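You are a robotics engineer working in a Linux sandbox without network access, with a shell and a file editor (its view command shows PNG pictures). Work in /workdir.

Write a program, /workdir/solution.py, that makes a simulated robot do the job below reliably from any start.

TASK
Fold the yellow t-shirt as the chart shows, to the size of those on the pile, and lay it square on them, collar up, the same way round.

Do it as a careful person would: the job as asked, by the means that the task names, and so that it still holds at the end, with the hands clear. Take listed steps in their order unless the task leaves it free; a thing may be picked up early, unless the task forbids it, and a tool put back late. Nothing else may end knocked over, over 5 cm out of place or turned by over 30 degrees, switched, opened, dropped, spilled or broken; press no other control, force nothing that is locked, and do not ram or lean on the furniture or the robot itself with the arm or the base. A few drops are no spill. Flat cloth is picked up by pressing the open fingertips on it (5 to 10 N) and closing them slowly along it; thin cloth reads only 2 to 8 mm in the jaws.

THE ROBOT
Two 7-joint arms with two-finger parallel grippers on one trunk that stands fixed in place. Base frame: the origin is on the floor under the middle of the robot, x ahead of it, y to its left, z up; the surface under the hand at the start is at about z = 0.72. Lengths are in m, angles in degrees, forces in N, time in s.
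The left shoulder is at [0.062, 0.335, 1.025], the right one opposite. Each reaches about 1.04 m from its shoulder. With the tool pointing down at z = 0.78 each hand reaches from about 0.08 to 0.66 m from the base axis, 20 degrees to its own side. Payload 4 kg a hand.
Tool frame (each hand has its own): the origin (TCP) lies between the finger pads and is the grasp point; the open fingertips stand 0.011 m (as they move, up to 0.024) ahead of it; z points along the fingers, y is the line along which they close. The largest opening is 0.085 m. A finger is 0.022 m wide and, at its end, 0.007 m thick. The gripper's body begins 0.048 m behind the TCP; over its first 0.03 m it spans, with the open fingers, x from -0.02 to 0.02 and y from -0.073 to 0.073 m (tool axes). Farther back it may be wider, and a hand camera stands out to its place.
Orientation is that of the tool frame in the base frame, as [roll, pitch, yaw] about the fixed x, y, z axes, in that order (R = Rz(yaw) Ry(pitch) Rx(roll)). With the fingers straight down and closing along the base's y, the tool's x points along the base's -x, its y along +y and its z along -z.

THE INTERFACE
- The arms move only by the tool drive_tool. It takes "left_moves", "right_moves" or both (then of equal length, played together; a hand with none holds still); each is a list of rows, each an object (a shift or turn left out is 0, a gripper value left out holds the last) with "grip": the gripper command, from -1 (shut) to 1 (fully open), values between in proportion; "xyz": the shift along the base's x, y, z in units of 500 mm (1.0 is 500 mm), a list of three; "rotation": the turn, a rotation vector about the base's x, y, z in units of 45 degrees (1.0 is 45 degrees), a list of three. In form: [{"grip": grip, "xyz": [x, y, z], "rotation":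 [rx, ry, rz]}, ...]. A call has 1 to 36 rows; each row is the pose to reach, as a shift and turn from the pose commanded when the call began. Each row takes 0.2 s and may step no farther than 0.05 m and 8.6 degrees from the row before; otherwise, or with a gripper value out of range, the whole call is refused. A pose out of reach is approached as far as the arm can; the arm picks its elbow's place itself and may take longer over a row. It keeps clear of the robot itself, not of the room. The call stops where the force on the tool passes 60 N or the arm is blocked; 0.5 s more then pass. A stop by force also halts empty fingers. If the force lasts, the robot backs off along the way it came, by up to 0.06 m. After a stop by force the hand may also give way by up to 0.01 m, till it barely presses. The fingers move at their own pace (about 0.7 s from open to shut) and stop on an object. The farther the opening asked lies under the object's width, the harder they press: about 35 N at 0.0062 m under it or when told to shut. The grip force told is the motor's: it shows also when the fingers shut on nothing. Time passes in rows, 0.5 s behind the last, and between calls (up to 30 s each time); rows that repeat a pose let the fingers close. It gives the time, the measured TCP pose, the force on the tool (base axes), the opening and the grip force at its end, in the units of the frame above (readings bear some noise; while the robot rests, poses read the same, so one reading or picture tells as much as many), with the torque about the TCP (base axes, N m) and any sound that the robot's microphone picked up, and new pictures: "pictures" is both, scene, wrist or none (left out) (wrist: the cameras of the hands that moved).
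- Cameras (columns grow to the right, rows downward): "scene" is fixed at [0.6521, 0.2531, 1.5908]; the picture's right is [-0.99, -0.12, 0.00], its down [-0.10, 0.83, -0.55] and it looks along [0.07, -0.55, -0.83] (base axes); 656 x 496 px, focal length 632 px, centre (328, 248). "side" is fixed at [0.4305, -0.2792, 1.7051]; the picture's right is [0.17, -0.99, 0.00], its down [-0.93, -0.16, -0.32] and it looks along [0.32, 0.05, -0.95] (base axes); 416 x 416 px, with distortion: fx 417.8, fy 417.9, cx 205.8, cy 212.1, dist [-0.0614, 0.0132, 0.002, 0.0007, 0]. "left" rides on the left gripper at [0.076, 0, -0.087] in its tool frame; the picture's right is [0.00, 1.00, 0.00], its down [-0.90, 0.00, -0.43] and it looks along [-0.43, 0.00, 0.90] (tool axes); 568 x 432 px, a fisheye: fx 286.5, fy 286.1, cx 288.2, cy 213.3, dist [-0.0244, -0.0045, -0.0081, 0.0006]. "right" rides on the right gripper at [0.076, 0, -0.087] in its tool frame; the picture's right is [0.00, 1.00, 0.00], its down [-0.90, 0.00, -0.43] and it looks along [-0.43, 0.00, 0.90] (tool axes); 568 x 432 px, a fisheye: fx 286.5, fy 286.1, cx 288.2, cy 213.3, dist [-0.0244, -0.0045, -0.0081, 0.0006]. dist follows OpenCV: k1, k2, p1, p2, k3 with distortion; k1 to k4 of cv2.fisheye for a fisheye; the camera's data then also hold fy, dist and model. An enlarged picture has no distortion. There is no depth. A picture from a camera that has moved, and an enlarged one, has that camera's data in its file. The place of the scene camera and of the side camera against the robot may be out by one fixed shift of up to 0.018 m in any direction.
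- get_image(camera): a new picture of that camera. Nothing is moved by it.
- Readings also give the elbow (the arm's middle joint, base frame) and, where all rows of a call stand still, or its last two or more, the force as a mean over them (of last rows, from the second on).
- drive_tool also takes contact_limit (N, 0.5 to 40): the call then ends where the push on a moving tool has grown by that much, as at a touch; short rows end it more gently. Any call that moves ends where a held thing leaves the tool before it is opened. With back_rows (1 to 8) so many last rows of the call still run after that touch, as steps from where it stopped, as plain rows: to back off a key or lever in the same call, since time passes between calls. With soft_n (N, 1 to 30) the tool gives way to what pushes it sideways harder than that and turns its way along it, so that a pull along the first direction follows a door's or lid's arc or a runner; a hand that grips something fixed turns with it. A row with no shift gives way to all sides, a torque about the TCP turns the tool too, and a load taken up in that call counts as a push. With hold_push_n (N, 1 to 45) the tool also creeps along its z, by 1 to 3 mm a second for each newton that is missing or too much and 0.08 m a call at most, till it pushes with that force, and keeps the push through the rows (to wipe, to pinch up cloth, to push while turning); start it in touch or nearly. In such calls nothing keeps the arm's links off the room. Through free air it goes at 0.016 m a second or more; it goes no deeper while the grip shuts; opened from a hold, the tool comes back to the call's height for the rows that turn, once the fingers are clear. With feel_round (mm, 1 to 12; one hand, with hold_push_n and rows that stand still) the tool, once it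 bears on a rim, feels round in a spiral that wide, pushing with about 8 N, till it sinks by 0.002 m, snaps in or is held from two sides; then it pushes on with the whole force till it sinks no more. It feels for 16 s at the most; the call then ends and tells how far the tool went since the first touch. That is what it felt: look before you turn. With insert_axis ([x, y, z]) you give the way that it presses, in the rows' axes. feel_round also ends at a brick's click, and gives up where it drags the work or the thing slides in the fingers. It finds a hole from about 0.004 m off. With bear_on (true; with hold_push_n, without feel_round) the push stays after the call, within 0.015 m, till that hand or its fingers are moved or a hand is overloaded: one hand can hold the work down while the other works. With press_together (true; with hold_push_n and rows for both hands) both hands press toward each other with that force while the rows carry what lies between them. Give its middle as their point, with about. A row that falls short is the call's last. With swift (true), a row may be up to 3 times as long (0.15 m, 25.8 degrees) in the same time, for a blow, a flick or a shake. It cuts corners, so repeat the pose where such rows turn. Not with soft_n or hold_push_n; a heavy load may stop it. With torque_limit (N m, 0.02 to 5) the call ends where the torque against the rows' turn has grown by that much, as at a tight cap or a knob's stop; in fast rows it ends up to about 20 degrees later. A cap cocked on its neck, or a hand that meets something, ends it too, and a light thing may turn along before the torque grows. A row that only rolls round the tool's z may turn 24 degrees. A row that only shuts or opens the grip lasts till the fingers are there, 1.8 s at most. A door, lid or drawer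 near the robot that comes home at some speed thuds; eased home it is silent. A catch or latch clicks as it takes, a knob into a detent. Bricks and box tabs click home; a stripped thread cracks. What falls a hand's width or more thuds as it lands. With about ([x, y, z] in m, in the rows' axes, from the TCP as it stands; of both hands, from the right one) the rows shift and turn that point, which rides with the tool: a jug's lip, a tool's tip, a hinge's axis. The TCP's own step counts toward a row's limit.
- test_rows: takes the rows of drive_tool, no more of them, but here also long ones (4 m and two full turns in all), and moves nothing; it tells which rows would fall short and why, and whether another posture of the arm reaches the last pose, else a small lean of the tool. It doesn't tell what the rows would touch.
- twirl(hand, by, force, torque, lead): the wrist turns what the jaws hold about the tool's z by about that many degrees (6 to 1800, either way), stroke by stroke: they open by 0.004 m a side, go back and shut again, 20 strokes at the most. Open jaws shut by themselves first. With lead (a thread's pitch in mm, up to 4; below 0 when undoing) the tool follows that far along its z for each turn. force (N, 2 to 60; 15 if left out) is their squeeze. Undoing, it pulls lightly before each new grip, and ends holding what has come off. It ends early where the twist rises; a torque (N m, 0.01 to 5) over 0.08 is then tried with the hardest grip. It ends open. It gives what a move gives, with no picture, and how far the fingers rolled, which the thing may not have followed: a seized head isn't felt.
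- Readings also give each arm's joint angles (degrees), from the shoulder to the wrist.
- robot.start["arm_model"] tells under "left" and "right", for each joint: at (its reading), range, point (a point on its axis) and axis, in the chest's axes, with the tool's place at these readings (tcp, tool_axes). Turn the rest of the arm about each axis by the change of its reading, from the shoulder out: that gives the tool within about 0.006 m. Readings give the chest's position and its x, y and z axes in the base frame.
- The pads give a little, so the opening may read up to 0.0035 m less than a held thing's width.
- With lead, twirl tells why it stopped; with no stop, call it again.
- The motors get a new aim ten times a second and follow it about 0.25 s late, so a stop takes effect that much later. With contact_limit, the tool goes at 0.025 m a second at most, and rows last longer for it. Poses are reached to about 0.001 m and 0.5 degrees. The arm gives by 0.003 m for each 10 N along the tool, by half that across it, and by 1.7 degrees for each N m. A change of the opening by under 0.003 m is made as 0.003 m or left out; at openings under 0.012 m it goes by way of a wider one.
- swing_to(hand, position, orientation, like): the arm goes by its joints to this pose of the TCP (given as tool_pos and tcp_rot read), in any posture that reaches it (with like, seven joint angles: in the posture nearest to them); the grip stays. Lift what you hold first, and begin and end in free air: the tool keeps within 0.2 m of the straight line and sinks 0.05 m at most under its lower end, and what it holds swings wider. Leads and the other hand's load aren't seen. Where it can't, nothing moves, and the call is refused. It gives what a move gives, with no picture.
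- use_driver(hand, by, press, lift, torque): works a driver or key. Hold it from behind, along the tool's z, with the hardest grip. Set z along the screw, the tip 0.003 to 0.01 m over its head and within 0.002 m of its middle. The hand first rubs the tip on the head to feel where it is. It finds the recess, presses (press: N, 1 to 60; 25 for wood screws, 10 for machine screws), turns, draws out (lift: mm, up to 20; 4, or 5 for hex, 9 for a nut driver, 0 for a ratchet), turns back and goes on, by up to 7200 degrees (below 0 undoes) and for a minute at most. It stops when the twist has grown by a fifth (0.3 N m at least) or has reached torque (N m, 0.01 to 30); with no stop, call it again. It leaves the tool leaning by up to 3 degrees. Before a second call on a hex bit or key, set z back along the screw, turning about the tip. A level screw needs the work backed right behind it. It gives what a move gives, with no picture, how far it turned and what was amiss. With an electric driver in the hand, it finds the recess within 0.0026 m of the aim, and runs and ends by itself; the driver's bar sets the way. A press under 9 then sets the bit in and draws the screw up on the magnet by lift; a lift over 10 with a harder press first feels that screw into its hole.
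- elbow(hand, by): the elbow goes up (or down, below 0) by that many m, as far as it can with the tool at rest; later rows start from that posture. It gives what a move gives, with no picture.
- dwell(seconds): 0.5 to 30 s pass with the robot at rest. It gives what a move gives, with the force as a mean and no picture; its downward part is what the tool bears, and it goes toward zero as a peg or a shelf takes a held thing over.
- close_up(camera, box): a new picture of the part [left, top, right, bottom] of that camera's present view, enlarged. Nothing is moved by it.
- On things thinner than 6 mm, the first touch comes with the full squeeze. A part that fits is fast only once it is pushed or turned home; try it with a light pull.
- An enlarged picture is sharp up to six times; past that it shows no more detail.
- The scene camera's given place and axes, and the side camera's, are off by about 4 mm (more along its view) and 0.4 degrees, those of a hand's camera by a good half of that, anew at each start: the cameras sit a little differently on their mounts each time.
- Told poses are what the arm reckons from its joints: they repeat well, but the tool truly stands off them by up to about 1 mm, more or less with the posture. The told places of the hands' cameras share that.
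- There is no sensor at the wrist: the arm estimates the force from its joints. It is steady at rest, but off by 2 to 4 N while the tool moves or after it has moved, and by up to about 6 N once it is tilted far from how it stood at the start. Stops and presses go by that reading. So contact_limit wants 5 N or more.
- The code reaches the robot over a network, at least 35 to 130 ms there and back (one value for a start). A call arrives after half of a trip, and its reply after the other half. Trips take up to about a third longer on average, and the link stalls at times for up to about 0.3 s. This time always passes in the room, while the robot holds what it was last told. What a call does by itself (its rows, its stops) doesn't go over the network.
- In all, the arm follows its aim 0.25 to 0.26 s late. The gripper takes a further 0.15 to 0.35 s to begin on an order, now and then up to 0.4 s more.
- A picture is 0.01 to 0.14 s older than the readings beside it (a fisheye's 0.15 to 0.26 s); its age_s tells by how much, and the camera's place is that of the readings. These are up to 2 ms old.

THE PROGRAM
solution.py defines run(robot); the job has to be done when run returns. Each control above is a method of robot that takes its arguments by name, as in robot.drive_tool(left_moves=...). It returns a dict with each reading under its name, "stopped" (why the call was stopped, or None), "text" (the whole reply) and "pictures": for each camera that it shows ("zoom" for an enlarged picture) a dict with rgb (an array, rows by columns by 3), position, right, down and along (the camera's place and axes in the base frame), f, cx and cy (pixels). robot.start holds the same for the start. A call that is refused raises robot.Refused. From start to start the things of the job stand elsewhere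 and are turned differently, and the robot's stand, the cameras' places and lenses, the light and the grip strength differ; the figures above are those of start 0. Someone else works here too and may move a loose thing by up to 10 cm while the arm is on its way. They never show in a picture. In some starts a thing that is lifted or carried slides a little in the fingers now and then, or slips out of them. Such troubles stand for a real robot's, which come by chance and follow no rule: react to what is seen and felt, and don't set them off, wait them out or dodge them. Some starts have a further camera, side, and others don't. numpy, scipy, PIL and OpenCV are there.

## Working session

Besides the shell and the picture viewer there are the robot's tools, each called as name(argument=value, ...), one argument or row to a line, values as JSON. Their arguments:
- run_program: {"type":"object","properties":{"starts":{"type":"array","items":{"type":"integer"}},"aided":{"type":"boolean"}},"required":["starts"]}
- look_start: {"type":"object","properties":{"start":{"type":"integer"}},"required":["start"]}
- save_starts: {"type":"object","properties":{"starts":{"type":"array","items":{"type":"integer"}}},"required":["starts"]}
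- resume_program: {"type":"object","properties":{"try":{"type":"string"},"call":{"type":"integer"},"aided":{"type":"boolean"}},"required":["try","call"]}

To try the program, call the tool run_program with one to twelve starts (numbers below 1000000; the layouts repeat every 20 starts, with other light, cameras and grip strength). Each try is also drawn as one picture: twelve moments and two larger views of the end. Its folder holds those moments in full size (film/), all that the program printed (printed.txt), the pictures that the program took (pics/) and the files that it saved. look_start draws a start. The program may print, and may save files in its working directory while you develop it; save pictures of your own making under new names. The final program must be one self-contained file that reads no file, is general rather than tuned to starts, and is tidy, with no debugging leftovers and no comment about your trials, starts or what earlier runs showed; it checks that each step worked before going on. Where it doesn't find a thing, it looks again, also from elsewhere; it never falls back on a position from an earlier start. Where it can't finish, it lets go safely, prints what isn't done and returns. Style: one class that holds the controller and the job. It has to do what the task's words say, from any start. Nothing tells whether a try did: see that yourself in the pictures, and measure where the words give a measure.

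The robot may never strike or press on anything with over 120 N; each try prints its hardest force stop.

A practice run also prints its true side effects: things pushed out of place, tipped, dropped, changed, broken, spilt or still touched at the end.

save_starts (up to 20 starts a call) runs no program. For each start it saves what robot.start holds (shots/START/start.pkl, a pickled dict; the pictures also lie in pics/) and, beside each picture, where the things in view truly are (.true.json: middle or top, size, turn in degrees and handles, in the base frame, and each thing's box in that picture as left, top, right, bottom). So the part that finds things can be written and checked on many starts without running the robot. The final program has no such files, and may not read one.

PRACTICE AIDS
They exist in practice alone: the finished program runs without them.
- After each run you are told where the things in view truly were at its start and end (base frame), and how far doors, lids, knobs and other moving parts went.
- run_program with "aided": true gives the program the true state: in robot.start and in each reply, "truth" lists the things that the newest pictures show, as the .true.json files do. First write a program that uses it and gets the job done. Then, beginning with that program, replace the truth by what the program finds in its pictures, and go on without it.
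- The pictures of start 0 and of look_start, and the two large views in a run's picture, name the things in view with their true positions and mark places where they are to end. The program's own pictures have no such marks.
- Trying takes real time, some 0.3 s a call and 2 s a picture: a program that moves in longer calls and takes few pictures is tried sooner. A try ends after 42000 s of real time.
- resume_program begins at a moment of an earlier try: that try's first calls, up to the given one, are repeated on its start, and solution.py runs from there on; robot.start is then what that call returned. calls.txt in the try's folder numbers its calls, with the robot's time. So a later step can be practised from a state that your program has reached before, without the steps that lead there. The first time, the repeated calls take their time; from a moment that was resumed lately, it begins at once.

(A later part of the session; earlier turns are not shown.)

```bash
cd /workdir; cat src/50_fold.py src/60_job.py
```

```text
    # ---- folding ----

    def arch(self, starts, goals, lies):
        """The hands' ways in an arch to these goals and heights, and their ways for letting go there."""
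        ways = {hand: goals[hand] - starts[hand].tip[:2] for hand in goals}
        count = 2 * max(4, *(math.ceil(np.linalg.norm(way) / 0.052) for way in ways.values()))
        last = reach_together({hand: (goals[hand], lies[hand], start.facing, start.slant) for hand, start in starts.items()})
        pairs = [reach_together({hand: (start.tip[:2] + ways[hand] * (1 - math.cos(math.pi * f)) / 2,
                                        max(height_of(start), 0) * (1 - f) + lies[hand] * f + 0.4 * np.linalg.norm(ways[hand]) * math.sin(math.pi * f),
                                        start.facing, start.slant + (last[hand].slant - start.slant) * f)
                                 for hand, start in starts.items()}, 80) for f in np.linspace(0, 1, count + 1)[1:]]
        releases = {}
        for hand in far_first(goals):
            releases[hand] = self.letting_go(hand, pairs[-1][hand], unit(ways[hand]), DROP, releases.get(OTHER[hand], [None])[-1])
        return {hand: [self.over_pile(pair[hand]) for pair in pairs] for hand in goals}, releases

    def carry_over(self, paths, releases):
        self.go(paths)
        self.check_holds(paths)
        self.go(releases)

    @staticmethod
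    def loose_ends(outline, side):
        """The hem's corner and the sleeve's end, as (s, |t|), where they lie outside this side's crease."""
        outside = outline[side * outline[:, 1] > CREASE + 0.024]
        ends = []
        if (outside[:, 0] < 0.12).any():
            s = outside[:, 0].min() + 0.018
            ends.append((s, outermost(outline, s + 0.01, side)))
        sleeve = outside[outside[:, 0] > 0.23]
        if len(sleeve):
            cuff = sleeve[side * sleeve[:, 1] > (side * sleeve[:, 1]).max() - 0.02, 0]
            s = max(cuff.max() - 0.016, cuff.mean())
            ends.append((s, outermost(outline, s, side)))
        return ends

    def plan_side(self, frame, side, creases, ends, bite):
        """The pinches and ways, with the least slant of the hands, that lay these loose ends over onto the back."""
        plans = []
        for hands in (HANDS, HANDS[::-1]):
            wishes, goals, lies = {}, {}, {}
            for hand, (s, t) in zip(hands, ends):
                at_hem = s < 0.2
                wishes[hand] = place(frame, s, side * (t - bite)), frame[2] + side * 90, frame[2], 20 if at_hem else 10
                crease = creases[0] if at_hem else creases[1] + sleeve_allowance(s, t)
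                goals[hand] = place(frame, s, side * (2 * crease - t + min(bite, t - crease - 0.01)))
                lies[hand] = 0.008 if at_hem else 0.014 + 0.002 * side
            try:
                grips = self.straddles(wishes, turns=32)
                ways = self.arch({hand: grip[1] for hand, grip in grips.items()}, goals, lies)
            except OutOfReach:
                continue
            if len(ends) == 1 or np.linalg.norm(grips[hands[0]][0].slant) < 57:
                plans.append((sum(np.linalg.norm(way[i].slant) ** 2 for way in ways[0].values() for i in (0, -1)), grips, ways))
        if not plans:
            raise OutOfReach("the hands do not reach a side of the shirt")
        return min(plans, key=lambda plan: plan[0])[1:]

    def fold_side(self, frame, shirt, side, creases):
        """Take one side by its sleeve and its hem, and lay it over onto the back."""
        misses = 0
        for _ in range(6):
            ends = self.loose_ends(local(frame, shirt.points), side)
            if not ends:
                return shirt
            shares = [ends[-1:]] if misses else [ends, ends[-1:]]
            choices = [(share, bite + 0.005 * misses) for share in shares for bite in (0.022, 0.03)]
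            grips, ways = first_possible(lambda choice: self.plan_side(frame, side, creases, *choice), choices)
            try:
                self.pinch(grips)
                self.carry_over(*ways)
            except Miss:
                misses += 1
            except Setback:
                self.let_go()
            shirt = self.see_shirt(thick=0.007)
        raise Setback("a side would not stay folded")

    def fold_sides(self, frame, shirt):
        """Fold both sides in, the second so that it makes up for half of the first one's error; gives the strip's box."""
        shirt = self.fold_side(frame, shirt, -1, SIDE_CREASES[-1])
        excess = np.array([outermost(local(frame, shirt.points), s, -1) for s in (0.06, 0.33)]) - CREASE
        shirt = self.fold_side(frame, shirt, 1, SIDE_CREASES[1] - np.clip(excess / 2, -0.008, 0.008))
        strip = fit_box(shirt.points, frame[2])
        self.check_strip(strip, shirt)
        return strip

    @staticmethod
    def check_strip(strip, shirt):
        if abs(strip.width - 0.186) > 0.022 or strip.length < 0.34 or shirt.ink is not None:
            raise Setback("the sides are not folded to the pile's width")

    def end_grips(self, frame, outline, s, far, thick, insets=(0.019, 0.028)):
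        """Pinches at this station across the folded shirt's near end, with the hands leaning apart and the far one's camera on top."""
        width = min(WIDE, s - min(end_of(outline, t, -1) for t in np.linspace(-0.08, 0.08, 9)) + 0.018)

        def grips(inset):
            spots = {hand: place(frame, s, side * (outermost(outline, s + 0.01, side) - inset)) for hand, side in SIDE.items()}
            return self.straddles({hand: (spots[hand], frame[2] + 180, frame[2] - SIDE[far] * 90, 26 if hand == far else -14) for hand in HANDS},
                                  thick=thick, width=width, turns=24)

        return first_possible(grips, insets)

    def collar_end(self, frame, top, farthest):
        """Where the middle of the strip's collar end lies, seen from a hand that holds the hem up over it."""
        expected = place(frame, top)
        hand = far_first({hand: self.aim[hand].tip for hand in HANDS})[0]
        outline = local(frame, self.shirt_in(self.picture(hand), expected, 0.008).points)
        ahead = outline[np.abs(outline[:, 1]) < 0.06, 0].max(initial=-1)
        chest = outline[np.abs(outline[:, 0] - ahead + 0.08) < 0.04, 1]
        if abs(ahead - top) > 0.04 or abs(np.ptp(chest) - 2 * CREASE) > 0.035:
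            return expected
        return place(frame, min(ahead, farthest), np.mean(np.percentile(chest, [3, 97])))

    def fold_hem(self, strip, bite, pull=0.17):
        """Draw the strip a little toward the robot by its hem, and lay the hem up to the collar."""
        frame, outline = strip.frame, strip.points
        top = outline[np.abs(outline[:, 1]) < 0.06, 0].max() - pull
        s = max(end_of(outline, t, -1) for t in (-0.065, 0.065)) + bite
        far = far_first({hand: place(frame, s, side * CREASE) for hand, side in SIDE.items()})[0]
        grips = self.end_grips(frame, outline, s, far, 0.004)

        def drawn(share):
            back = share * pull * along(frame[2])
            poses = reach_together({hand: (shut.tip[:2] - back, 0.02, shut.facing, shut.slant) for hand, (_, shut) in grips.items()}, step=0.025)
            return {hand: self.over_pile(pose) for hand, pose in poses.items()}

        def ways(collar):
            left, right = (starts[hand].tip[:2] for hand in HANDS)
            length = collar - (left + right) / 2
            goals = {hand: place((*collar, angle_of(length)), np.linalg.norm(length) - 2 * HEM_CREASE, side * np.linalg.norm(left - right) / 2)
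                     for hand, side in SIDE.items()}
            return self.arch(starts, goals, dict.fromkeys(HANDS, 0.03))

        starts = drawn(1)
        rise = {hand: [drawn(0.3)[hand], drawn(0.6)[hand], starts[hand], *path[:len(path) // 2]] for hand, path in ways(place(frame, top))[0].items()}
        self.pinch(grips, 6)
        self.go(rise)
        seen = self.collar_end(frame, top, SHIRT_LENGTH - 0.005 - strip.length / 2 - pull)
        paths, releases = first_possible(ways, [seen, (seen + place(frame, top)) / 2, place(frame, top)])
        self.carry_over({hand: path[len(path) // 2:] for hand, path in paths.items()}, releases)

    @staticmethod
    def check_packet(packet):
        sticking_out = overhang(packet) - (0, 0, 0.018, 0)
        if abs(packet.length - 0.224) > 0.022 or abs(packet.width - 0.187) > 0.022 or sticking_out.max() > 0.015:
            raise Setback("the shirt is not folded square and to the pile's size")

    def fold(self, frame, shirt):
        """Fold the shirt that lies spread in this frame; gives the packet's box."""
        strip = self.fold_sides(frame, shirt)
        for bite in (0.03, 0.036, 0.042):
            try:
                self.fold_hem(strip, bite)
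            except Miss:
                strip = fit_box(self.see_shirt(thick=0.007).points, strip.frame[2])
                continue
            packet = fit_box(self.see_shirt(thick=0.012).points, strip.frame[2])
            self.check_packet(packet)
            return packet
        raise Setback("the hem could not be picked up")

    # ---- turning it over onto the pile ----

    def turning_place(self):
        """The frame for the packet, collar toward the robot, at which both hands best reach its near corners."""
        middles = place(self.lane, *(grid.ravel() for grid in np.meshgrid(np.arange(0.08, 0.25, 0.01), np.arange(-0.12, 0.13, 0.01))))
        cramped = np.maximum(0.18 - self.from_pile(middles), 0) + np.maximum(0.165 - local(self.edge, middles)[:, 0], 0)
        best = (np.inf,)
        for heading in range(-30, 31, 5):
            corners = [middles + place((0, 0, heading), -0.14, side * 0.09) for side in (1, -1)]
            wrists = [distance(hand, middles + place((0, 0, heading), -0.07, side * 0.24)) for hand, side in SIDE.items()]
            grippers = [self.from_pile(middles + place((0, 0, heading), -0.09, side * 0.16)) for side in (1, -1)]
            tight = np.maximum(0.06 - np.min(grippers, 0), 0) + np.maximum(0.02 - np.min([local(self.edge, c)[:, 0] for c in corners], 0), 0)
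            cost = np.max(wrists, 0) + 0.03 * (heading / 30) ** 2 + 10 * (cramped + tight)
            if cost.min() < best[0]:
                best = (cost.min(), np.append(middles[np.argmin(cost)], heading + 180))
        return best[1]

    def turn_round(self, packet):
        """Bring the packet's collar round toward the robot."""
        goal = self.turning_place()
        for _ in range(3):
            self.slide(packet.frame, goal, 0.028)
            packet = self.see_packet(goal)
            if abs(wrap(packet.frame[2] - goal[2])) < 16 and np.linalg.norm(packet.frame[:2] - goal[:2]) < 0.03:
                break
        return packet

    def see_packet(self, frame):
        packet = fit_box(self.see_shirt(frame[:2], 0.012, 0.45).points, frame[2])
        self.check_packet(packet)
        return packet

    def plan_transfer(self, packet, deeper):
        """The pinches at the packet's open end, and the ways that hang it up, draw it face up onto the pile, and let go."""
        ahead = np.append(packet.frame[:2], wrap(packet.frame[2] + 180))
        outline = -packet.points
        fold = np.mean([end_of(outline, t, 1) for t in (-0.055, 0.055)])
        far = max(HANDS, key=lambda hand: max(distance(hand, place(frame, s, SIDE[hand] * 0.07)) for frame, s in ((ahead, -0.05), (self.pile, 0.05))))
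        grips = self.end_grips(ahead, outline, fold - np.clip(packet.length - 0.068, 0.135, 0.155) + deeper, far, 0.008, (CLAMP_INSET, 0.026, 0.019))
        held = {hand: local(ahead, grips[hand][1].tip[:2]) for hand in HANDS}
        hang = {hand: fold - held[hand][0] for hand in HANDS}
        middle = np.mean([side * outermost(outline, s, side) for side in (1, -1) for s in (-0.06, 0, 0.06)])
        target = self.pile - (0, 0, VEER)
        # A hand at full stretch has to slant forward, and the packet then hangs ahead of its fingertips.
        hangs_ahead = np.clip(0.2 * (distance(far, self.pile) - 0.93), 0, 0.018)
        start, end = -(PILE_SIZE[0] + packet.length) / 4 - hangs_ahead - np.array([0.029, 0.014])

        def pose(hand, frame, s, height, tilt, other, step):
            inward = np.clip(-SIDE[hand] * local((0, 0, ahead[2]), grips[hand][1].slant)[1], 14, 26)
            return reach(hand, place(frame, s, held[hand][1] + SIDE[hand] * TAUTEN - middle * (frame is not ahead)), height, grips[hand][1].facing + frame[2] - ahead[2],
                         place((0, 0, frame[2]), tilt, -SIDE[hand] * inward), 100, step, other)

        def both(frame, s, height, tilt=0, step=0.03):
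            poses = {}
            for hand in far_first({hand: place(frame, s(hand), held[hand][1]) for hand in HANDS}):
                poses[hand] = pose(hand, frame, s(hand), height(hand), tilt, poses.get(OTHER[hand]), step)
            return poses

        def top(hand):
            return PILE_HEIGHT + hang[hand] + 0.035

        lift = [both(ahead, lambda hand: held[hand][0] + on * hang[hand], lambda hand: up * top(hand), step=step)
                for on, up, step in ((0.08, 0.2, 0.02), (0.45, 0.62, 0.03), (0.75, 1, 0.03))]
        lift += [both(frame, lambda hand: s, top) for frame, s in (((ahead + target) / 2, -0.04), (target, start))]
        descent = [both(target, lambda hand: start, lambda hand: PILE_HEIGHT + hang[hand] + 0.005)]
        for f in np.linspace(0, 1, 11)[1:]:
            poses = dict(descent[-1])
            for hand in far_first({hand: poses[hand].tip for hand in HANDS}):
                s = start + (end + hang[hand] - start) * (f + 0.17 * math.sin(math.pi * f))
                try:
                    next_pose = pose(hand, target, s, PILE_HEIGHT + 0.016 + (hang[hand] - 0.011) * (1 - f), -10 * f, poses[OTHER[hand]], 0.03)
                except OutOfReach:
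                    continue
                if self.clear_of_pile(next_pose, 0.011) and gripper_points(next_pose)[:, 2].min() > TABLE_Z + 0.015:
                    poses[hand] = next_pose
            descent.append(poses)
        releases = {hand: first_possible(lambda share: self.letting_go(hand, descent[-1][hand], share * along(target[2] + SIDE[hand] * 6), LONG_STROKE), (1, 0.7, 0.4, 0))
                    for hand in HANDS}
        return grips, lift, descent, releases

    def turn_over(self, packet):
        """Take the packet, which lies face down with its collar toward the robot, onto the pile."""
        for deeper in (0, 0.008, 0.016):
            grips, lift, descent, releases = self.plan_transfer(packet, deeper)
            try:
                self.pinch(grips, 7, 0.0044)
            except Miss:
                packet = self.see_packet(packet.frame)
                continue
            self.go_pairs(*lift)
            self.carry_over({hand: [pair[hand] for pair in descent] for hand in HANDS}, releases)
            return
        raise Setback("the folded shirt could not be picked up")

    def see_stack(self):
        """The pile with the shirt on it, seen from several sides."""
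        hand = self.nearest_hand(self.pile)
        heading = bearing(hand, self.pile)
        pictures = [self.look_from(hand, place((*self.pile[:2], heading), s, t), 0.40, heading, pitch)
                    for s, t, pitch in ((-0.06, 0.09, 0), (-0.18, 0, 8), (-0.06, -0.09, 0))]
        return stack_in([*pictures, self.see_pile()], self.pile)

    def plan_smoothing(self, stack):
        """The pose of a hand that holds the shirt down near its fold, and the other's stroke, a finger on each side of the neck."""
        hand = self.nearest_hand(self.pile)
        t = np.mean(np.percentile(stack.points[:, 1], [3, 97])) if stack.neck is None else stack.neck[1]
        held = max(end_of(stack.points, side * WIDE / 2, -1) for side in (1, -1)) + 0.042

        def fingertips(hand, s, t, height, headings, other=None):
            headings, tilts = (grid.ravel() for grid in np.meshgrid(headings, np.arange(6, 67, 3)))
            slants = np.array([tilt * along(self.pile[2] + heading) for heading, tilt in zip(headings, tilts)])
            costs = strain(hand, above(place(self.pile, s, t), PILE_HEIGHT + height), slants, other) + (tilts + np.abs(headings)) / 3
            for i in np.argsort(costs)[:np.isfinite(costs).sum()]:
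                pose = resting(Pose(None, self.pile[2] + headings[i], slants[i], WIDE, 0.025), place(self.pile, s, t), PILE_HEIGHT + height)
                if not other or gap_between(pose, other) > 0.03:
                    return pose
            raise OutOfReach("the hands do not reach the shirt on the pile")

        stroke = [fingertips(hand, s, t, height, [0]) for s, height in ((held + 0.082, 0.025), (0.075, 0.022), (0.125, 0.017))]
        return hand, fingertips(OTHER[hand], held, 0, 0.0, np.arange(-60, 61, 5), stroke[0]), stroke

    def smooth(self, stack):
        """Hold the shirt down on the pile with one hand, and draw the other's open fingertips out over its collar."""
        hand, hold, stroke = self.plan_smoothing(stack)
        holder = OTHER[hand]
        self.approach({hand: stroke[0], holder: shifted(hold, UP * 0.005)})
        self.go({holder: [shifted(hold, UP * 0.018)], hand: [shifted(stroke[0], UP * 0.01)]})
        self.move({holder: [shifted(hold, UP * -0.004)]}, contact_limit=6)
        self.go({holder: [shifted(self.aim[holder], UP * -0.01)], hand: stroke[:1]})
        if not self.move({hand: stroke[1:]}, contact_limit=6):
            self.move({hand: [shifted(self.aim[hand], np.append(-0.012 * along(self.pile[2]), 0.02))]})
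        self.go({arm: [shifted(self.aim[arm], UP * 0.045, step=0.045)] for arm in HANDS})

    def wants_smoothing(self, stack):
        """Whether the shirt is in its place, but bulges or has its collar end curled back."""
        if not is_face_up(stack) or (stack.neck is not None and abs(stack.neck[1]) > 0.028):
            return False
        behind, right, ahead, left = edges_of(stack)
        placed = np.abs([*behind, right[0], left[0]]).max() < 0.028
        return placed and (stack.neck is None or ahead.min() < -0.016 or np.percentile(stack.heights, 99.9) > 0.011)

    def lies_square(self, stack, leeway):
        """Whether the shirt lies flat, with its collar in the middle, and with the size and the edges of the pile."""
        if not is_face_up(stack) or stack.neck is None:
            return False
        edges = edges_of(stack)
        outer = edges.max(1)
        beyond = overhang(Box(self.pile, *PILE_SIZE, local(self.pile, stack.whole.points)))
        errors = [*outer, *(outer[:2] + outer[2:]), *(edges.min(1) * (0.7, 0.7, 0.55, 0.7)), *beyond, *(stack.neck - (0.1, 0)) * (0.5, 0.9)]
        return np.abs(errors).max() < 0.019 + leeway and np.percentile(stack.heights, 99.9) < 0.019 + leeway

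    def clear_pile(self, stack):
        """Take the shirt off the pile again, by a shoulder, if it lies there."""
        hand = self.nearest_hand(self.pile)
        for inset in (0.024, 0.034, 0.044, 0.024):
            stack = stack or self.see_stack()
            view = stack.whole.view
            if len(stack.points) < 1500:
                return
            inner = cells_of(view, morph(hull_mask(view, place(self.pile, *stack.points.T)), cv2.MORPH_ERODE, inset / view.res))
            spot = inner[np.argmax(local(self.pile, inner) @ (1, SIDE[hand]))] if len(inner) else place(self.pile, *stack.points.mean(0))
            try:
                self.lay_across(spot, PILE_HEIGHT + 0.03 + np.percentile(stack.heights, 95))
            except Miss:
                pass
            stack = None
        raise Setback("the shirt could not be taken off the pile")

    def stack(self, packet, leeway):
        """Turn the packet over onto the pile, and smooth it there if need be; gives what is seen of it then."""
        packet = self.turn_round(packet)
        self.find_pile_again()
        self.turn_over(packet)
        stack = self.see_stack()
        for smoothed in range(2):
            if not self.wants_smoothing(stack) or (smoothed and self.lies_square(stack, leeway)):
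                break
            self.smooth(stack)
            stack = self.see_stack()
        return stack

    # ---- the job ----

    def work(self):
        trouble = stack = None
        for attempt in range(MOST_FOLDINGS):
            leeway = 0.0015 * attempt
            try:
                if self.pile is not None:
                    self.clear_pile(stack)
                self.survey()
                packet = self.fold(*self.spread(self.see_shirt(self.shirt_at, 0.01, 0.45)))
                stack = self.stack(packet, leeway)
                if self.lies_square(stack, leeway):
                    return
                trouble = "it does not lie flat and square there"
            except (Setback, self.robot.Refused) as setback:
                trouble, stack = setback, None
                self.let_go()
            if self.reply["clock"] > PATIENCE:
                break
        print(f"Not done: the shirt is not folded neatly onto the pile, because {trouble}.")


def run(robot):
    ShirtFolder(robot).work()
```

```bash
cd /workdir; cat src/20_motion.py src/30_survey.py
```

```text
def is_face_up(stack):
    return stack.whole.ink is not None and len(stack.points) > 5000


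def edges_of(stack):
    """How far the shirt reaches out over the pile's edges, at two places each: behind, to the right, ahead and to the left."""
    behind, ahead = ([end * end_of(stack.points, t, end) - s for t in (-0.055, 0.055)] for end, s in ((-1, 0.114), (1, 0.104)))
    right, left = ([outermost(stack.points, s, side) - 0.094 for s in (-0.07, 0.05)] for side in (-1, 1))
    return np.array([behind, right, ahead, left])


class ShirtFolder:
    def __init__(self, robot):
        self.robot = robot
        self.reply = robot.start
        self.aim = {hand: self.measured(hand, WIDE) for hand in HANDS}
        self.ahead = {hand: bearing(hand, self.aim[hand].tip) for hand in HANDS}
        self.edge = self.pile = self.lane = self.room = self.shirt_at = None
        self.heaped = True

    # ---- moving the arms ----

    def measured(self, hand, width):
        rot = Rotation.from_euler("xyz", self.reply[hand + "_tcp_rot"], degrees=True)
        fingers = rot.apply(UP)
        slant = along(angle_of(fingers)) * math.degrees(math.acos(np.clip(-fingers[2], -1, 1)))
        pose = Pose(np.array(self.reply[hand + "_tool_pos"]) + fingers * finger_lead(width), 0.0, slant, width)
        facing = -(rotation_of(pose).inv() * rot).as_rotvec(degrees=True)[2]
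        return pose._replace(facing=bearing(hand, pose.tip) + wrap(facing - bearing(hand, pose.tip)))

    def drive(self, rows, **options):
        """Send rows of poses; True if they all ran and the hands got to the last."""
        moves = {}
        for hand, poses in rows.items():
            start = self.aim[hand]
            moves[hand + "_moves"] = [
                {"grip": float(np.clip(2 * pose.width / WIDE - 1, -1, 1)),
                 "xyz": ((tcp_of(pose) - tcp_of(start)) / 0.5).tolist(),
                 "rotation": ((rotation_of(pose) * rotation_of(start).inv()).as_rotvec() / (math.pi / 4)).tolist()}
                for pose in poses]
        self.reply = self.robot.drive_tool(**moves, **options)
        arrived = not self.reply["stopped"]
        for hand, poses in rows.items():
            got = self.measured(hand, poses[-1].width)
            arrived &= np.linalg.norm(got.tip - poses[-1].tip) < 0.025
            arrived &= (rotation_of(got) * rotation_of(poses[-1]).inv()).magnitude() < 0.15
        for hand, poses in rows.items():
            self.aim[hand] = poses[-1] if arrived and not options else self.measured(hand, poses[-1].width)
        return bool(arrived)

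    @staticmethod
    def rows_needed(a, b):
        turn = 4 * max((rotation_of(blend(a, b, f + 0.25)) * rotation_of(blend(a, b, f)).inv()).magnitude() for f in (0, 0.375, 0.75))
        sway = 0.024 * turn + 1.6 * abs(finger_lead(b.width) - finger_lead(a.width))
        way = np.linalg.norm(b.tip - a.tip)
        return max(1, math.ceil(max(way / b.step, (way + sway) / 0.049, turn / 0.143) - 1e-6))

    def move(self, paths, **options):
        """Take the hands through their poses in step with each other."""
        rows = {hand: [] for hand in paths}
        last = {hand: self.aim[hand] for hand in paths}
        for i in range(max(len(path) for path in paths.values())):
            goal = {hand: path[min(i, len(path) - 1)] for hand, path in paths.items()}
            count = max(self.rows_needed(last[hand], goal[hand]) for hand in paths)
            for hand in paths:
                rows[hand] += [blend(last[hand], goal[hand], (k + 1) / count) for k in range(count)]
            last = goal
        total = len(next(iter(rows.values())))
        return all(self.drive({hand: poses[i:i + 36] for hand, poses in rows.items()}, **options)
                   for i in range(0, total, 36))

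    def go(self, paths, **options):
        if not self.move(paths, **options):
            raise Setback(self.reply["stopped"] or "an arm fell short")

    def travel(self, paths):
        """Take the hands up and then through free air to these poses; one after the other where the arms are in each other's way."""
        def arrives(hands):
            return self.move({hand: [self.clear_of_table(hand), *paths[hand]] for hand in hands})

        if arrives(paths) or any(not self.reply["stopped"] and all([arrives([hand]) for hand in HANDS]) for _ in range(2)):
            return
        raise Setback(self.reply["stopped"] or "an arm fell short")

    def go_pairs(self, *pairs):
        self.go({hand: [pair[hand] for pair in pairs] for hand in HANDS})

    def swing(self, hand, pose):
        """Go to a pose in free air with the elbow up, where it is clear of the walls and of the other arm."""
        like = [-SIDE[hand] * bearing(hand, pose.tip), 15, 0, 85, 0, 55, 0]
        try:
            self.reply = self.robot.swing_to(hand=hand, position=tcp_of(pose._replace(width=self.aim[hand].width)).tolist(),
                                             orientation=rotation_of(pose).as_euler("xyz", degrees=True).tolist(), like=like)
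        except self.robot.Refused:
            return False
        self.aim[hand] = self.measured(hand, self.aim[hand].width)
        return not self.reply["stopped"]

    def straighten(self, hand):
        """Bring the elbow back up where it has wandered to the side."""
        if abs(self.reply[hand + "_joint angles"][2]) > 35:
            self.swing(hand, self.aim[hand])

    @staticmethod
    def camera_pose(position, heading, pitch):
        """The pose that puts a hand's camera here, looking pitch degrees up from straight down."""
        pose = Pose(np.array(position), heading, along(heading) * (pitch + CAMERA_TILT), WIDE)
        return shifted(pose, -rotation_of(pose).apply(CAMERA_ON_TOOL - UP * finger_lead(WIDE)))

    def picture(self, hand):
        return {**self.robot.get_image(camera=hand)["pictures"][hand], "fingers_shut": self.aim[hand].width < 0.01}

    def parked(self, hand, busy):
        """A pose of waiting, well to its own side of the place where the other hand is busy."""
        aside = max(local(self.edge, busy)[1] + SIDE[hand] * 0.45, local(self.edge, self.pile[:2])[1] - 0.38)
        aside -= local(self.edge, SHOULDER[hand][:2])[1]
        heading = self.edge[2] + math.degrees(math.asin(np.clip(aside / 0.54, -0.95, 0.95)))
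        heading = SIDE[hand] * np.clip(SIDE[hand] * heading, -25, 60)
        return Pose(above(SHOULDER[hand][:2] + 0.54 * along(heading), 0.32), heading, 10 * along(heading), WIDE)

    def clear_of_table(self, hand):
        pose = self.aim[hand]
        return pose._replace(tip=above(pose.tip, max(0.10, pose.tip[2] - TABLE_Z)), step=0.045)

    def from_pile(self, points):
        return np.linalg.norm(np.maximum(np.abs(local(self.pile, points)) - np.array(PILE_SIZE) / 2, 0), axis=-1)

    def clear_of_pile(self, pose, by=0.006):
        points = gripper_points(pose)
        return not ((self.from_pile(points[:, :2]) < 0.012) & (points[:, 2] < TABLE_Z + PILE_HEIGHT + by)).any()

    def clearance(self, pose):
        """How far the gripper keeps off the chart, which leans back, and whatever else stands on the table."""
        points = gripper_points(pose)
        return (sample(*self.room, points[:, :2]) + 0.3 * (points[:, 2] - TABLE_Z)).min()

    def over_pile(self, pose):
        """The pose, raised as far as it takes to clear the pile."""
        while not self.clear_of_pile(pose):
            pose = shifted(pose, UP * 0.005)
        return pose

    @staticmethod
    def nearest_hand(*spots):
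        return min(HANDS, key=lambda hand: max(distance(hand, spot) for spot in spots))

    # ---- finding the table, the pile and the shirt ----

    def survey(self):
        """Look over the table till its edge, the pile and the shirt are found, and choose the lane for the work."""
        pictures = []
        for turned in (0, 20, -12):
            def lookout(hand, reach, pitch):
                heading = self.ahead[hand] + turned
                return self.camera_pose(above(SHOULDER[hand][:2] + reach * along(heading), 0.50), heading, pitch)

            for hand in HANDS[::-1 if turned < 0 else 1]:
                self.swing(hand, lookout(hand, 0.50, 0))
            pictures += [self.picture(hand) for hand in HANDS]
            self.move({hand: [lookout(hand, 0.58, 20)] for hand in HANDS})
            pictures += [self.picture(hand) for hand in HANDS]
            if self.map_table(pictures):
                return
        raise Setback("the table, the pile and the shirt are not all in sight")

    def map_table(self, pictures):
        centre, half, res = (0.6, 0.0), 0.95, 0.004
        pile, fit = max((find_pile(picture, centre, half, res) for picture in pictures), key=lambda found: found[1])
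        views = [top_view(picture, centre, half, res) for picture in pictures]
        view = views[0]
        table = morph(np.any([v.table for v in views], 0), cv2.MORPH_OPEN, 5)
        cloth = np.any([v.cloth | v.ink for v in views], 0)
        table &= largest(table | morph(morph(cloth, cv2.MORPH_OPEN, 3), cv2.MORPH_DILATE, 4))
        edge = front_edge(view, table, morph(np.any([v.seen & ~v.table for v in views], 0) & ~table & ~cloth, cv2.MORPH_OPEN, 4))
        if fit < 0.5 or edge is None:
            return False
        inward = local(edge, cells_of(view, np.ones_like(table)))[:, 0].reshape(table.shape)
        labels, _ = ndimage.label(cloth & (inward > -0.05) & (inward < 0.62))
        on_table = np.isin(labels, labels[morph(table, cv2.MORPH_DILATE, 3) & (labels > 0)])
        shirt = sight_of(view, on_table & ~np.any([pile_mask(view, picture, pile) for picture in pictures], 0))
        if shirt.area < 0.008:
            return False
        taken = morph((inward > 0.03) & ~table & ~on_table, cv2.MORPH_OPEN, 5)
        blocked = taken | hull_mask(view, rectangle(pile, PILE_SIZE[0] + 0.01, PILE_SIZE[1] + 0.01))
        self.pile, self.edge, self.shirt_at = pile, edge, shirt.points.mean(0)
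        self.room = view, distances_from(view, taken & np.any([v.seen for v in views], 0))
        self.lane = plan_lane(view, distances_from(view, blocked), edge, pile, self.shirt_at)
        return True

    def look_from(self, hand, xy, height, heading, pitch):
        self.travel({hand: [self.camera_pose(above(xy, height), heading, pitch)], OTHER[hand]: [self.parked(OTHER[hand], xy)]})
        for arm in HANDS:
            self.straighten(arm)
        self.reply = self.robot.dwell(seconds=0.5)
        return self.picture(hand)

    def shirt_in(self, picture, middle, thick):
        view = top_view(picture, middle, 0.45, 0.002, thick)
        return sight_of(view, (view.cloth | view.ink) & ~pile_mask(view, picture, self.pile))

    def see_shirt(self, middle=None, thick=0.004, height=0.54):
        """The shirt from above, looked for round this place, else in the lane, and then all over the table."""
        middle = place(self.lane, 0.21) if middle is None else middle
        for _ in range(2):
            xy = middle - 0.26 * height * along(self.lane[2])
            sight = self.shirt_in(self.look_from(self.nearest_hand(middle), xy, height, self.lane[2], -3), middle, thick)
            if sight.area > 0.012:
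                return sight
            self.survey()
            middle = self.shirt_at
        raise Setback("the shirt is not in sight")

    def see_pile(self):
        hand = self.nearest_hand(self.pile)
        heading = bearing(hand, self.pile)
        return self.look_from(hand, self.pile[:2] - 0.06 * along(heading), 0.46, heading, 0)

    def find_pile_again(self):
        pile, fit = find_pile(self.see_pile(), self.pile[:2], 0.3, 0.002)
        if fit < 0.5:
            self.survey()
        else:
            self.pile = pile
```

```bash
cd /workdir; cat src/40_spread.py; cat dev/mk.sh; cat dev/ed.py
```

```text
    # ---- taking hold of cloth and letting go ----

    def holds(self, hand):
        return self.aim[hand].width == 0 and self.reply[hand + "_grip_width"] > 0.0012

    def check_holds(self, hands=HANDS):
        if not all(self.holds(hand) for hand in hands):
            raise Setback("the cloth has slipped out of the fingers")

    def straddle(self, hand, spot, outward, facing, tilt, thick=0.0, draw=0.004, width=0.04, turns=48, other=None):
        """The poses, open and shut, of a pinch with one finger on the cloth at this spot and the other outward of it."""
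        tilts = np.arange(-36, 67, 2)
        options = []
        for turned in range(-turns, turns + 1, 8):
            out = along(facing + turned + math.copysign(90, wrap(outward - facing)))
            slants = np.outer(tilts, along(facing + turned)) - out * math.degrees(math.asin(thick / width))
            costs = strain(hand, above(spot + out * width / 2, 0.008), slants, other) + np.abs(tilts - tilt) / 3 + abs(turned) / 2
            options += [(cost, facing + turned, slant, out) for cost, slant in zip(costs, slants) if np.isfinite(cost)]
        least, best = np.inf, None
        for cost, facing, slant, out in sorted(options, key=lambda option: option[0]):
            if cost >= least:
                break
            pose = resting(Pose(None, facing, slant, width), spot + out * width / 2, -PRESS)
            cost += 1000 * max(0.01 - self.clearance(pose), 0)
            if cost < least and self.clear_of_pile(pose):
                over_edge = local(self.edge, spot + out * width)[0] < 0.004
                least, best = cost, (shifted(pose, UP * 0.0025 * over_edge), resting(pose, spot + out * draw, -PRESS, width=0.0))
        if best is None:
            raise OutOfReach(f"the {hand} hand has no room to pinch the cloth")
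        return best

    def straddles(self, wishes, **options):
        """Pinches for the hands' wishes (spot, outward, facing, tilt); the nearer hand makes way for the farther one."""
        grips = {}
        for hand in far_first({hand: wish[0] for hand, wish in wishes.items()}):
            grips[hand] = self.straddle(hand, *wishes[hand], other=grips.get(OTHER[hand], [None])[0], **options)
        return grips

    def approach(self, poses):
        """Bring these hands to just above these poses, and the other one out of the way."""
        paths = {hand: [shifted(pose, UP * rise) for rise in (0.10, 0.055, 0.03)] for hand, pose in poses.items()}
        for hand in set(HANDS) - set(poses):
            paths[hand] = [self.parked(hand, poses[OTHER[hand]].tip[:2])]
        self.travel(paths)

    def close_on_cloth(self, rows, thickness=0.0):
        if not (self.move(rows) and all(self.holds(hand) and self.reply[hand + "_grip_width"] > thickness for hand in rows)):
            self.let_go()
            raise Miss("the fingers have missed the cloth")

    def pinch(self, grips, strokes=5, thickness=0.0):
        """Set the open fingertips on the cloth and close them along it."""
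        self.approach({hand: grip[0] for hand, grip in grips.items()})
        rows = {}
        for hand, (opened, shut) in grips.items():
            self.aim[hand] = self.measured(hand, opened.width)
            sway = np.append(along(opened.facing), 0) * 0.0015
            rows[hand] = [shifted(opened, UP * 0.01), shifted(opened, UP * 0.003), opened]
            rows[hand] += [shifted(blend(opened, shut, min(1, k / strokes)), sway * (k % 2)) for k in range(1, strokes + 3)]
        self.close_on_cloth(rows, thickness)

    @staticmethod
    def letting_go(hand, pose, onward, rows, other=None):
        """The poses for a way of letting go, with the hand moving on in this direction."""
        way = rows[-2][0]
        most = max(66, np.linalg.norm(pose.slant) + 3)
        slant = reach(hand, pose.tip[:2] + onward * way, height_of(pose), pose.facing, pose.slant, most, other=other).slant
        return [resting(pose, pose.tip[:2] + onward * on, height_of(pose) + rise, width=width, step=0.045,
                        slant=pose.slant + (slant - pose.slant) * min(1, on / way)) for on, rise, width in rows]

    def let_go(self):
        """Lower whatever the hands hold up into the lane, and open them."""
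        for hand in HANDS:
            self.aim[hand] = self.measured(hand, self.aim[hand].width)
        shut = [hand for hand in HANDS if self.aim[hand].width == 0]
        if any(self.holds(hand) and height_of(self.aim[hand]) > 0.08 for hand in shut):
            for pair in (self.pair(0.3, 0.3, 0.11, 35), self.pair(0.06, 0.05, 0.11, 25)):
                self.move({hand: [pair[hand]] for hand in shut})
        self.move({hand: [shifted(self.aim[hand], UP * rise, width=0.04) for rise in (0.004, 0.008, 0.012, 0.016, 0.05)]
                   for hand in HANDS})

    def slide(self, frame, goal, thick):
        """Press the open fingertips on the cloth in the middle of this frame, and slide and turn it on the table to the goal."""
        hand = self.nearest_hand(frame, goal)
        turn = 1.04 * wrap(goal[2] - frame[2])
        facing = bearing(hand, frame) - turn / 4
        leans = [np.linalg.norm(reach(hand, spot[:2], 0.02, facing, np.zeros(2)).slant) for spot in (frame, goal)]
        start = Pose(above(frame, thick), facing, along(facing) * leans[0], WIDE)
        self.approach({hand: start})
        self.move({hand: [resting(start, frame, 0.004)]}, contact_limit=5)
        pressed = Pose(np.append(goal[:2], self.aim[hand].tip[2]), facing, along(bearing(hand, goal)) * leans[1], WIDE, 0.012)
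        self.move({hand: [pressed._replace(facing=facing + turn * share) for share in (0.2, 1)]}, hold_push_n=8)
        self.move({hand: [shifted(self.aim[hand], UP * 0.05, step=0.025)]})

    # ---- spreading the shirt ----

    def pair(self, s, height, half, tilt, toe_in=20, step=0.045):
        """Poses of both hands side by side in the lane."""
        heading = self.lane[2]
        return {hand: reach(hand, place(self.lane, s, side * half), height, heading - side * toe_in, tilt * along(heading - side * 20), 100, step)
                for hand, side in SIDE.items()}

    def corner_grips(self, corners, style, deeper):
        """Pinches for the corners (tip, heading) that the hands are to take."""
        across = corners["left"][0] - corners["right"][0]
        heading = self.lane[2] + np.clip(wrap(angle_of(across) - 90 - self.lane[2]), -20, 20)
        wishes = {}
        for hand, (tip, sticking_out) in corners.items():
            facing = heading - SIDE[hand] * style.toe_in
            flank = math.copysign(90, wrap(sticking_out - facing))
            askew = wrap(sticking_out - facing - flank)
            facing += askew - np.clip(askew, -55, 55)
            spot = tip - (style.inset + deeper) * along(sticking_out) - style.draw * along(facing + flank)
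            wishes[hand] = spot, facing + flank, facing, 25 if np.linalg.norm(across) < 0.2 else 10
        grips = self.straddles(wishes, draw=style.draw)
        if min(self.clearance(opened) for opened, _ in grips.values()) < 0.004:
            raise OutOfReach("a corner of the shirt lies too near to something else")
        return grips

    def farthest(self, half, limit):
        """How far along the lane, up to this limit, both hands can hold the shirt up."""
        def reachable(s):
            self.pair(s, HANG_HEIGHT - 0.08, half, 45)
            self.pair(s, HANG_HEIGHT, half, 45)
            return s

        return first_possible(reachable, np.arange(limit, 0.1, -0.01))

    def hold_up(self, style):
        """Lift the shirt clear of the table and draw it taut between the hands; gives half their distance."""
        self.heaped = False
        left, right = (self.aim[hand].tip[:2] for hand in HANDS)
        picked = local(self.lane, (left + right) / 2)[0]
        half = np.clip(np.linalg.norm(left - right) / 2 - 0.008, 0.07, style.widest - 0.005)
        s, tilt = (self.farthest(0.15, SHIRT_LENGTH) - style.swing, 60) if style.swing else (0.25, 45)
        self.go_pairs({hand: shifted(self.aim[hand], UP * 0.06, step=0.03) for hand in HANDS},
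                      self.pair((picked + s) / 2, 0.25, half, 30, (style.toe_in + 20) / 2), self.pair(s, HANG_HEIGHT, half, tilt, style.toe_in),
                      self.pair(s, HANG_HEIGHT + 0.002, half, tilt, style.toe_in))
        self.check_holds()
        slack = self.move({hand: [pose] for hand, pose in self.pair(s, HANG_HEIGHT, style.widest, tilt, style.toe_in).items()}, contact_limit=5)
        self.check_holds()
        return np.linalg.norm(self.aim["left"].tip - self.aim["right"].tip) / 2 - (0 if slack else 0.008)

    def lay_down(self, half, style):
        """Draw the hanging shirt along the lane onto the table, and let go of it."""
        onward, drop = (1, 0.05) if style.away else (-1, 0.015)

        def pair(s, height, tilt, step=0.045):
            return self.pair(s, height, half, tilt, style.toe_in, step)

        def descent(far):
            start, end = (style.near, far)[::onward]
            if style.swing:
                out = pair(start, HANG_HEIGHT, 60, 0.0495)
                way = [{hand: shifted(pose, -style.swing * np.append(along(self.lane[2]), 0), step=0.01) for hand, pose in out.items()},
                       out, pair(start, HANG_HEIGHT - 0.08, 60)]
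            else:
                way = [pair(start + onward * on, HANG_HEIGHT - down, 25 if style.away else 45) for on, down in ((0, 0), (0.015, 0.05))]
            way += [pair((start + end) / 2, 0.21 if style.swing else 0.23, 35), pair(end - 0.04 * onward, drop + 0.03, 30), pair(end, drop, 30, 0.02)]
            return {hand: [pair[hand] for pair in way] + self.letting_go(hand, way[-1][hand], -along(self.lane[2] - SIDE[hand] * style.splay), STROKE)
                    for hand in HANDS}

        limit = 0.40 if style.away else self.farthest(0.15, SHIRT_LENGTH) if style.swing else SHIRT_LENGTH + 0.05
        paths = first_possible(descent, np.arange(limit, 0.2, -0.01))
        self.go({hand: [self.over_pile(pose) for pose in path] for hand, path in paths.items()})

    def handiest_spot(self, shirt, misses):
        """A spot on the cloth near one of its ends, where a hand comes at it most easily."""
        inner = cells_of(shirt.view, morph(shirt.mask, cv2.MORPH_ERODE, (0.015 + 0.004 * misses) / shirt.view.res))
        inner = inner[(local(self.edge, inner)[:, 0] > 0.03) & (self.from_pile(inner) > 0.05) & (sample(*self.room, inner) > 0.04)]
        if not len(inner):
            return shirt.points.mean(0)
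        stretch = np.maximum(np.minimum(*(distance(hand, inner) for hand in HANDS)) - 0.85, 0)
        return inner[np.argmax(np.linalg.norm(inner - shirt.points.mean(0), axis=1) - 3 * stretch)]

    def lay_across(self, spot, height):
        """Pinch the shirt with one hand at this spot, which lies no higher than this; hang it up, and lay it across the lane."""
        hand = self.nearest_hand(spot)

        def pose(xy, height, step=0.045):
            return reach(hand, xy, height, bearing(hand, xy), 10 * along(bearing(hand, xy)), 90, step)

        def way(half):
            far, middle, near = (place(self.lane, 0.16, SIDE[hand] * t) for t in (-half, 0, half))
            poses = [pose(spot, 0.3), pose((2 * spot + far) / 3, 0.56), pose(far, 0.54), pose(far, 0.46), pose(middle, 0.24), pose(near, 0.04)]
            return poses + self.letting_go(hand, poses[-1], unit(near - far), DROP)

        path = first_possible(way, (0.16, 0.12, 0.08, 0.04))
        start = pose(spot, height)._replace(width=0.05)
        self.approach({hand: start})
        self.move({hand: [resting(start, spot, 0.0)]}, contact_limit=6)
        self.close_on_cloth({hand: [self.aim[hand]._replace(width=width) for width in (0.04, 0.03, 0.02, 0.01, 0, 0, 0)]})
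        self.heaped = False
        self.go({hand: [self.over_pile(pose) for pose in path], OTHER[hand]: [self.parked(OTHER[hand], self.lane[:2])]})

    def side_by_side(self, a, b):
        """The ways to share two corners between the hands."""
        apart = local(self.lane, a[0])[1] - local(self.lane, b[0])[1]
        ways = [dict(zip(HANDS, order)) for order in ((a, b), (b, a))[::1 if apart > 0 else -1]]
        return ways if abs(apart) < 0.1 else ways[:1]

    def known_holds(self, shirt, points, last):
        """Where the shirt's outline can be made out: the holds that lead to its hanging by the hem, front toward the robot."""
        frame, fit = match_shirt(shirt)
        hem = {side: corner_toward(points, frame[2] + side * 135) for side in (1, -1)}
        top = {side: corner_toward(points, frame[2] + side * 60) for side in (1, -1)}
        has_hem = {side: np.linalg.norm(hem[side][0] - place(frame, 0, side * SHIRT_HALF)) < 0.04 for side in hem}
        has_top = {side: (local(frame, top[side][0]) * (1, side) > (0.2, 0.1)).all() for side in top}
        if fit < (0.45 if all(has_hem.values()) else 0.52):
            return
        print_may_hide = local(frame, shirt.points)[:, 0].max() < 0.4
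        face_up = shirt.ink is not None or (print_may_hide and abs(wrap(frame[2] - self.lane[2])) > 90)
        turn = abs(wrap(frame[2] + 180 * face_up - self.lane[2]))
        by_hem, by_top = ({hand: ends[-side if face_up else side] for hand, side in SIDE.items()} for ends in (hem, top))
        if turn < 110:
            holds = [(BY_HEM, by_hem)] * (all(has_hem.values()) and not face_up) + [(BY_TOP, by_top)] * all(has_top.values())
            yield from holds[::-1 if last is BY_HEM else 1]
        for side in (1, -1):
            if has_hem[side] and has_top[side]:
                yield from ((BY_CORNERS, corners) for corners in self.side_by_side(hem[side], top[side]))

    def holds_for(self, shirt, last, lay):
        """The ways (style, corner for each hand) to take the shirt next, the most promising first."""
        on_table = local(self.edge, shirt.points)[:, 0] > -0.03
        points = shirt.points[on_table & (np.minimum(*(distance(hand, shirt.points) for hand in HANDS)) < 0.97)]
        if len(points) < 500:
            return
        heading = self.lane[2]
        if last is BY_HEAP:
            ahead = points @ along(heading)
            yield BY_TOP, {"left": corner_toward(points[ahead < ahead.min() + 0.2], heading + 85), "right": corner_toward(points, heading - 130)}
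        if last is BY_TOP:
            near = {hand: corner_toward(points, heading + side * 145) for hand, side in SIDE.items()}
            if abs(np.linalg.norm(near["left"][0] - near["right"][0]) - 2 * SHIRT_HALF) < 0.05:
                yield BY_HEM, near
        yield from self.known_holds(shirt, shirt.points[on_table], last)
        if last is not None:
            lowest = corner_toward(points, heading)
            opposite = corner_at(points, points[np.argmax(np.linalg.norm(points - lowest[0], axis=1))])
            beside = corner_toward(points, heading + math.copysign(60, local((*lowest[0], heading), opposite[0])[1]))
            for partner in [beside] * bool(lay % 4 and np.linalg.norm(beside[0] - lowest[0]) > 0.2) + [opposite]:
                yield from ((BY_CORNERS, corners) for corners in self.side_by_side(lowest, partner))
        ends = [corner_at(points, tip) for tip in widest_pair(points)]
        yield from ((BY_HEAP if self.heaped and shirt.area < HEAP_AREA else BY_CORNERS, corners) for corners in self.side_by_side(*ends))

    def choose_hold(self, shirt, last, lay, misses):
        """The best hold that the hands can take; after misses a deeper one, and then the next best."""
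        possible = []
        for style, corners in self.holds_for(shirt, last, lay):
            try:
                depths = 0.01 * (misses % 2) + 0.012 * np.arange(7 if style is BY_TOP else 3)
                possible.append((style, first_possible(lambda deeper: self.corner_grips(corners, style, deeper), depths)))
            except OutOfReach:
                continue
            if len(possible) > misses // 2:
                break
        return possible[misses // 2 % len(possible)] if possible else (None, None)

    def lies_ready(self, shirt, leeway):
        """The shirt's frame if it lies flat and face down in the lane, else None."""
        frame, error = fit_shirt(shirt, self.lane[2])
        outline = local(frame, shirt.points)
        whole = all(outermost(outline, 0.07, side) > 0.135 and (side * outline[:, 1]).max() > 0.175 - 5 * leeway for side in (1, -1))
        in_lane = abs(wrap(frame[2] - self.lane[2])) < 18 and np.linalg.norm(frame[:2] - self.lane[:2]) < 0.08
        hem = np.median([end_of(outline, t, -1) for t in np.linspace(-0.11, 0.11, 7)])
        return frame if shirt.ink is None and error < 0.0078 + leeway and whole and in_lane and hem < 0.021 + 4 * leeway else None

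    def spread(self, shirt):
        """Hang the shirt by two corners and lay it out, by better ones each time, till it lies flat and face down."""
        last, misses = None, 0
        for lay in range(MOST_LAYS):
            frame = self.lies_ready(shirt, min(0.0003 * max(0, lay - 3), 0.003))
            if frame is not None:
                return through_neck(shirt, frame), shirt
            style, grips = self.choose_hold(shirt, last, lay, misses)
            try:
                if grips:
                    self.pinch(grips, 4 if style.draw > 0.01 else 5)
                    self.lay_down(self.hold_up(style), style)
                elif lay == 0 and self.heaped and shirt.area < HEAP_AREA:
                    self.slide((*shirt.points.mean(0), 0), (*place(self.lane, 0.14, 0.015), 0), 0.05)
                else:
                    self.lay_across(self.handiest_spot(shirt, misses), 0.05)
                last, misses = style, 0
            except Miss:
                misses += 1
            except Setback:
                self.let_go()
                last, misses = None, 0
            shirt = self.see_shirt(shirt.points.mean(0) if misses and last is None else None)
        raise Setback("the shirt would not lie flat")
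#!/bin/bash
cd /workdir; cat src/[0-8]*.py dev/devlog.py "$@" > solution.py
def sub(f,a,b,n=1):
    f='/workdir/'+f; s=open(f).read(); assert s.count(a)>=1,(f,a); open(f,'w').write(s.replace(a,b) if n==0 else s.replace(a,b,n))
def between(f,a,b,new):
    f='/workdir/'+f; s=open(f).read(); i=s.index(a); j=s.index(b,i) if b else len(s); open(f,'w').write(s[:i]+new+s[j:])
H,V,M,U,S,F,J,D='src/00_head.py','src/10_vision.py','src/20_motion.py','src/30_survey.py','src/40_spread.py','src/50_fold.py','src/60_job.py','dev/devlog.py'
```

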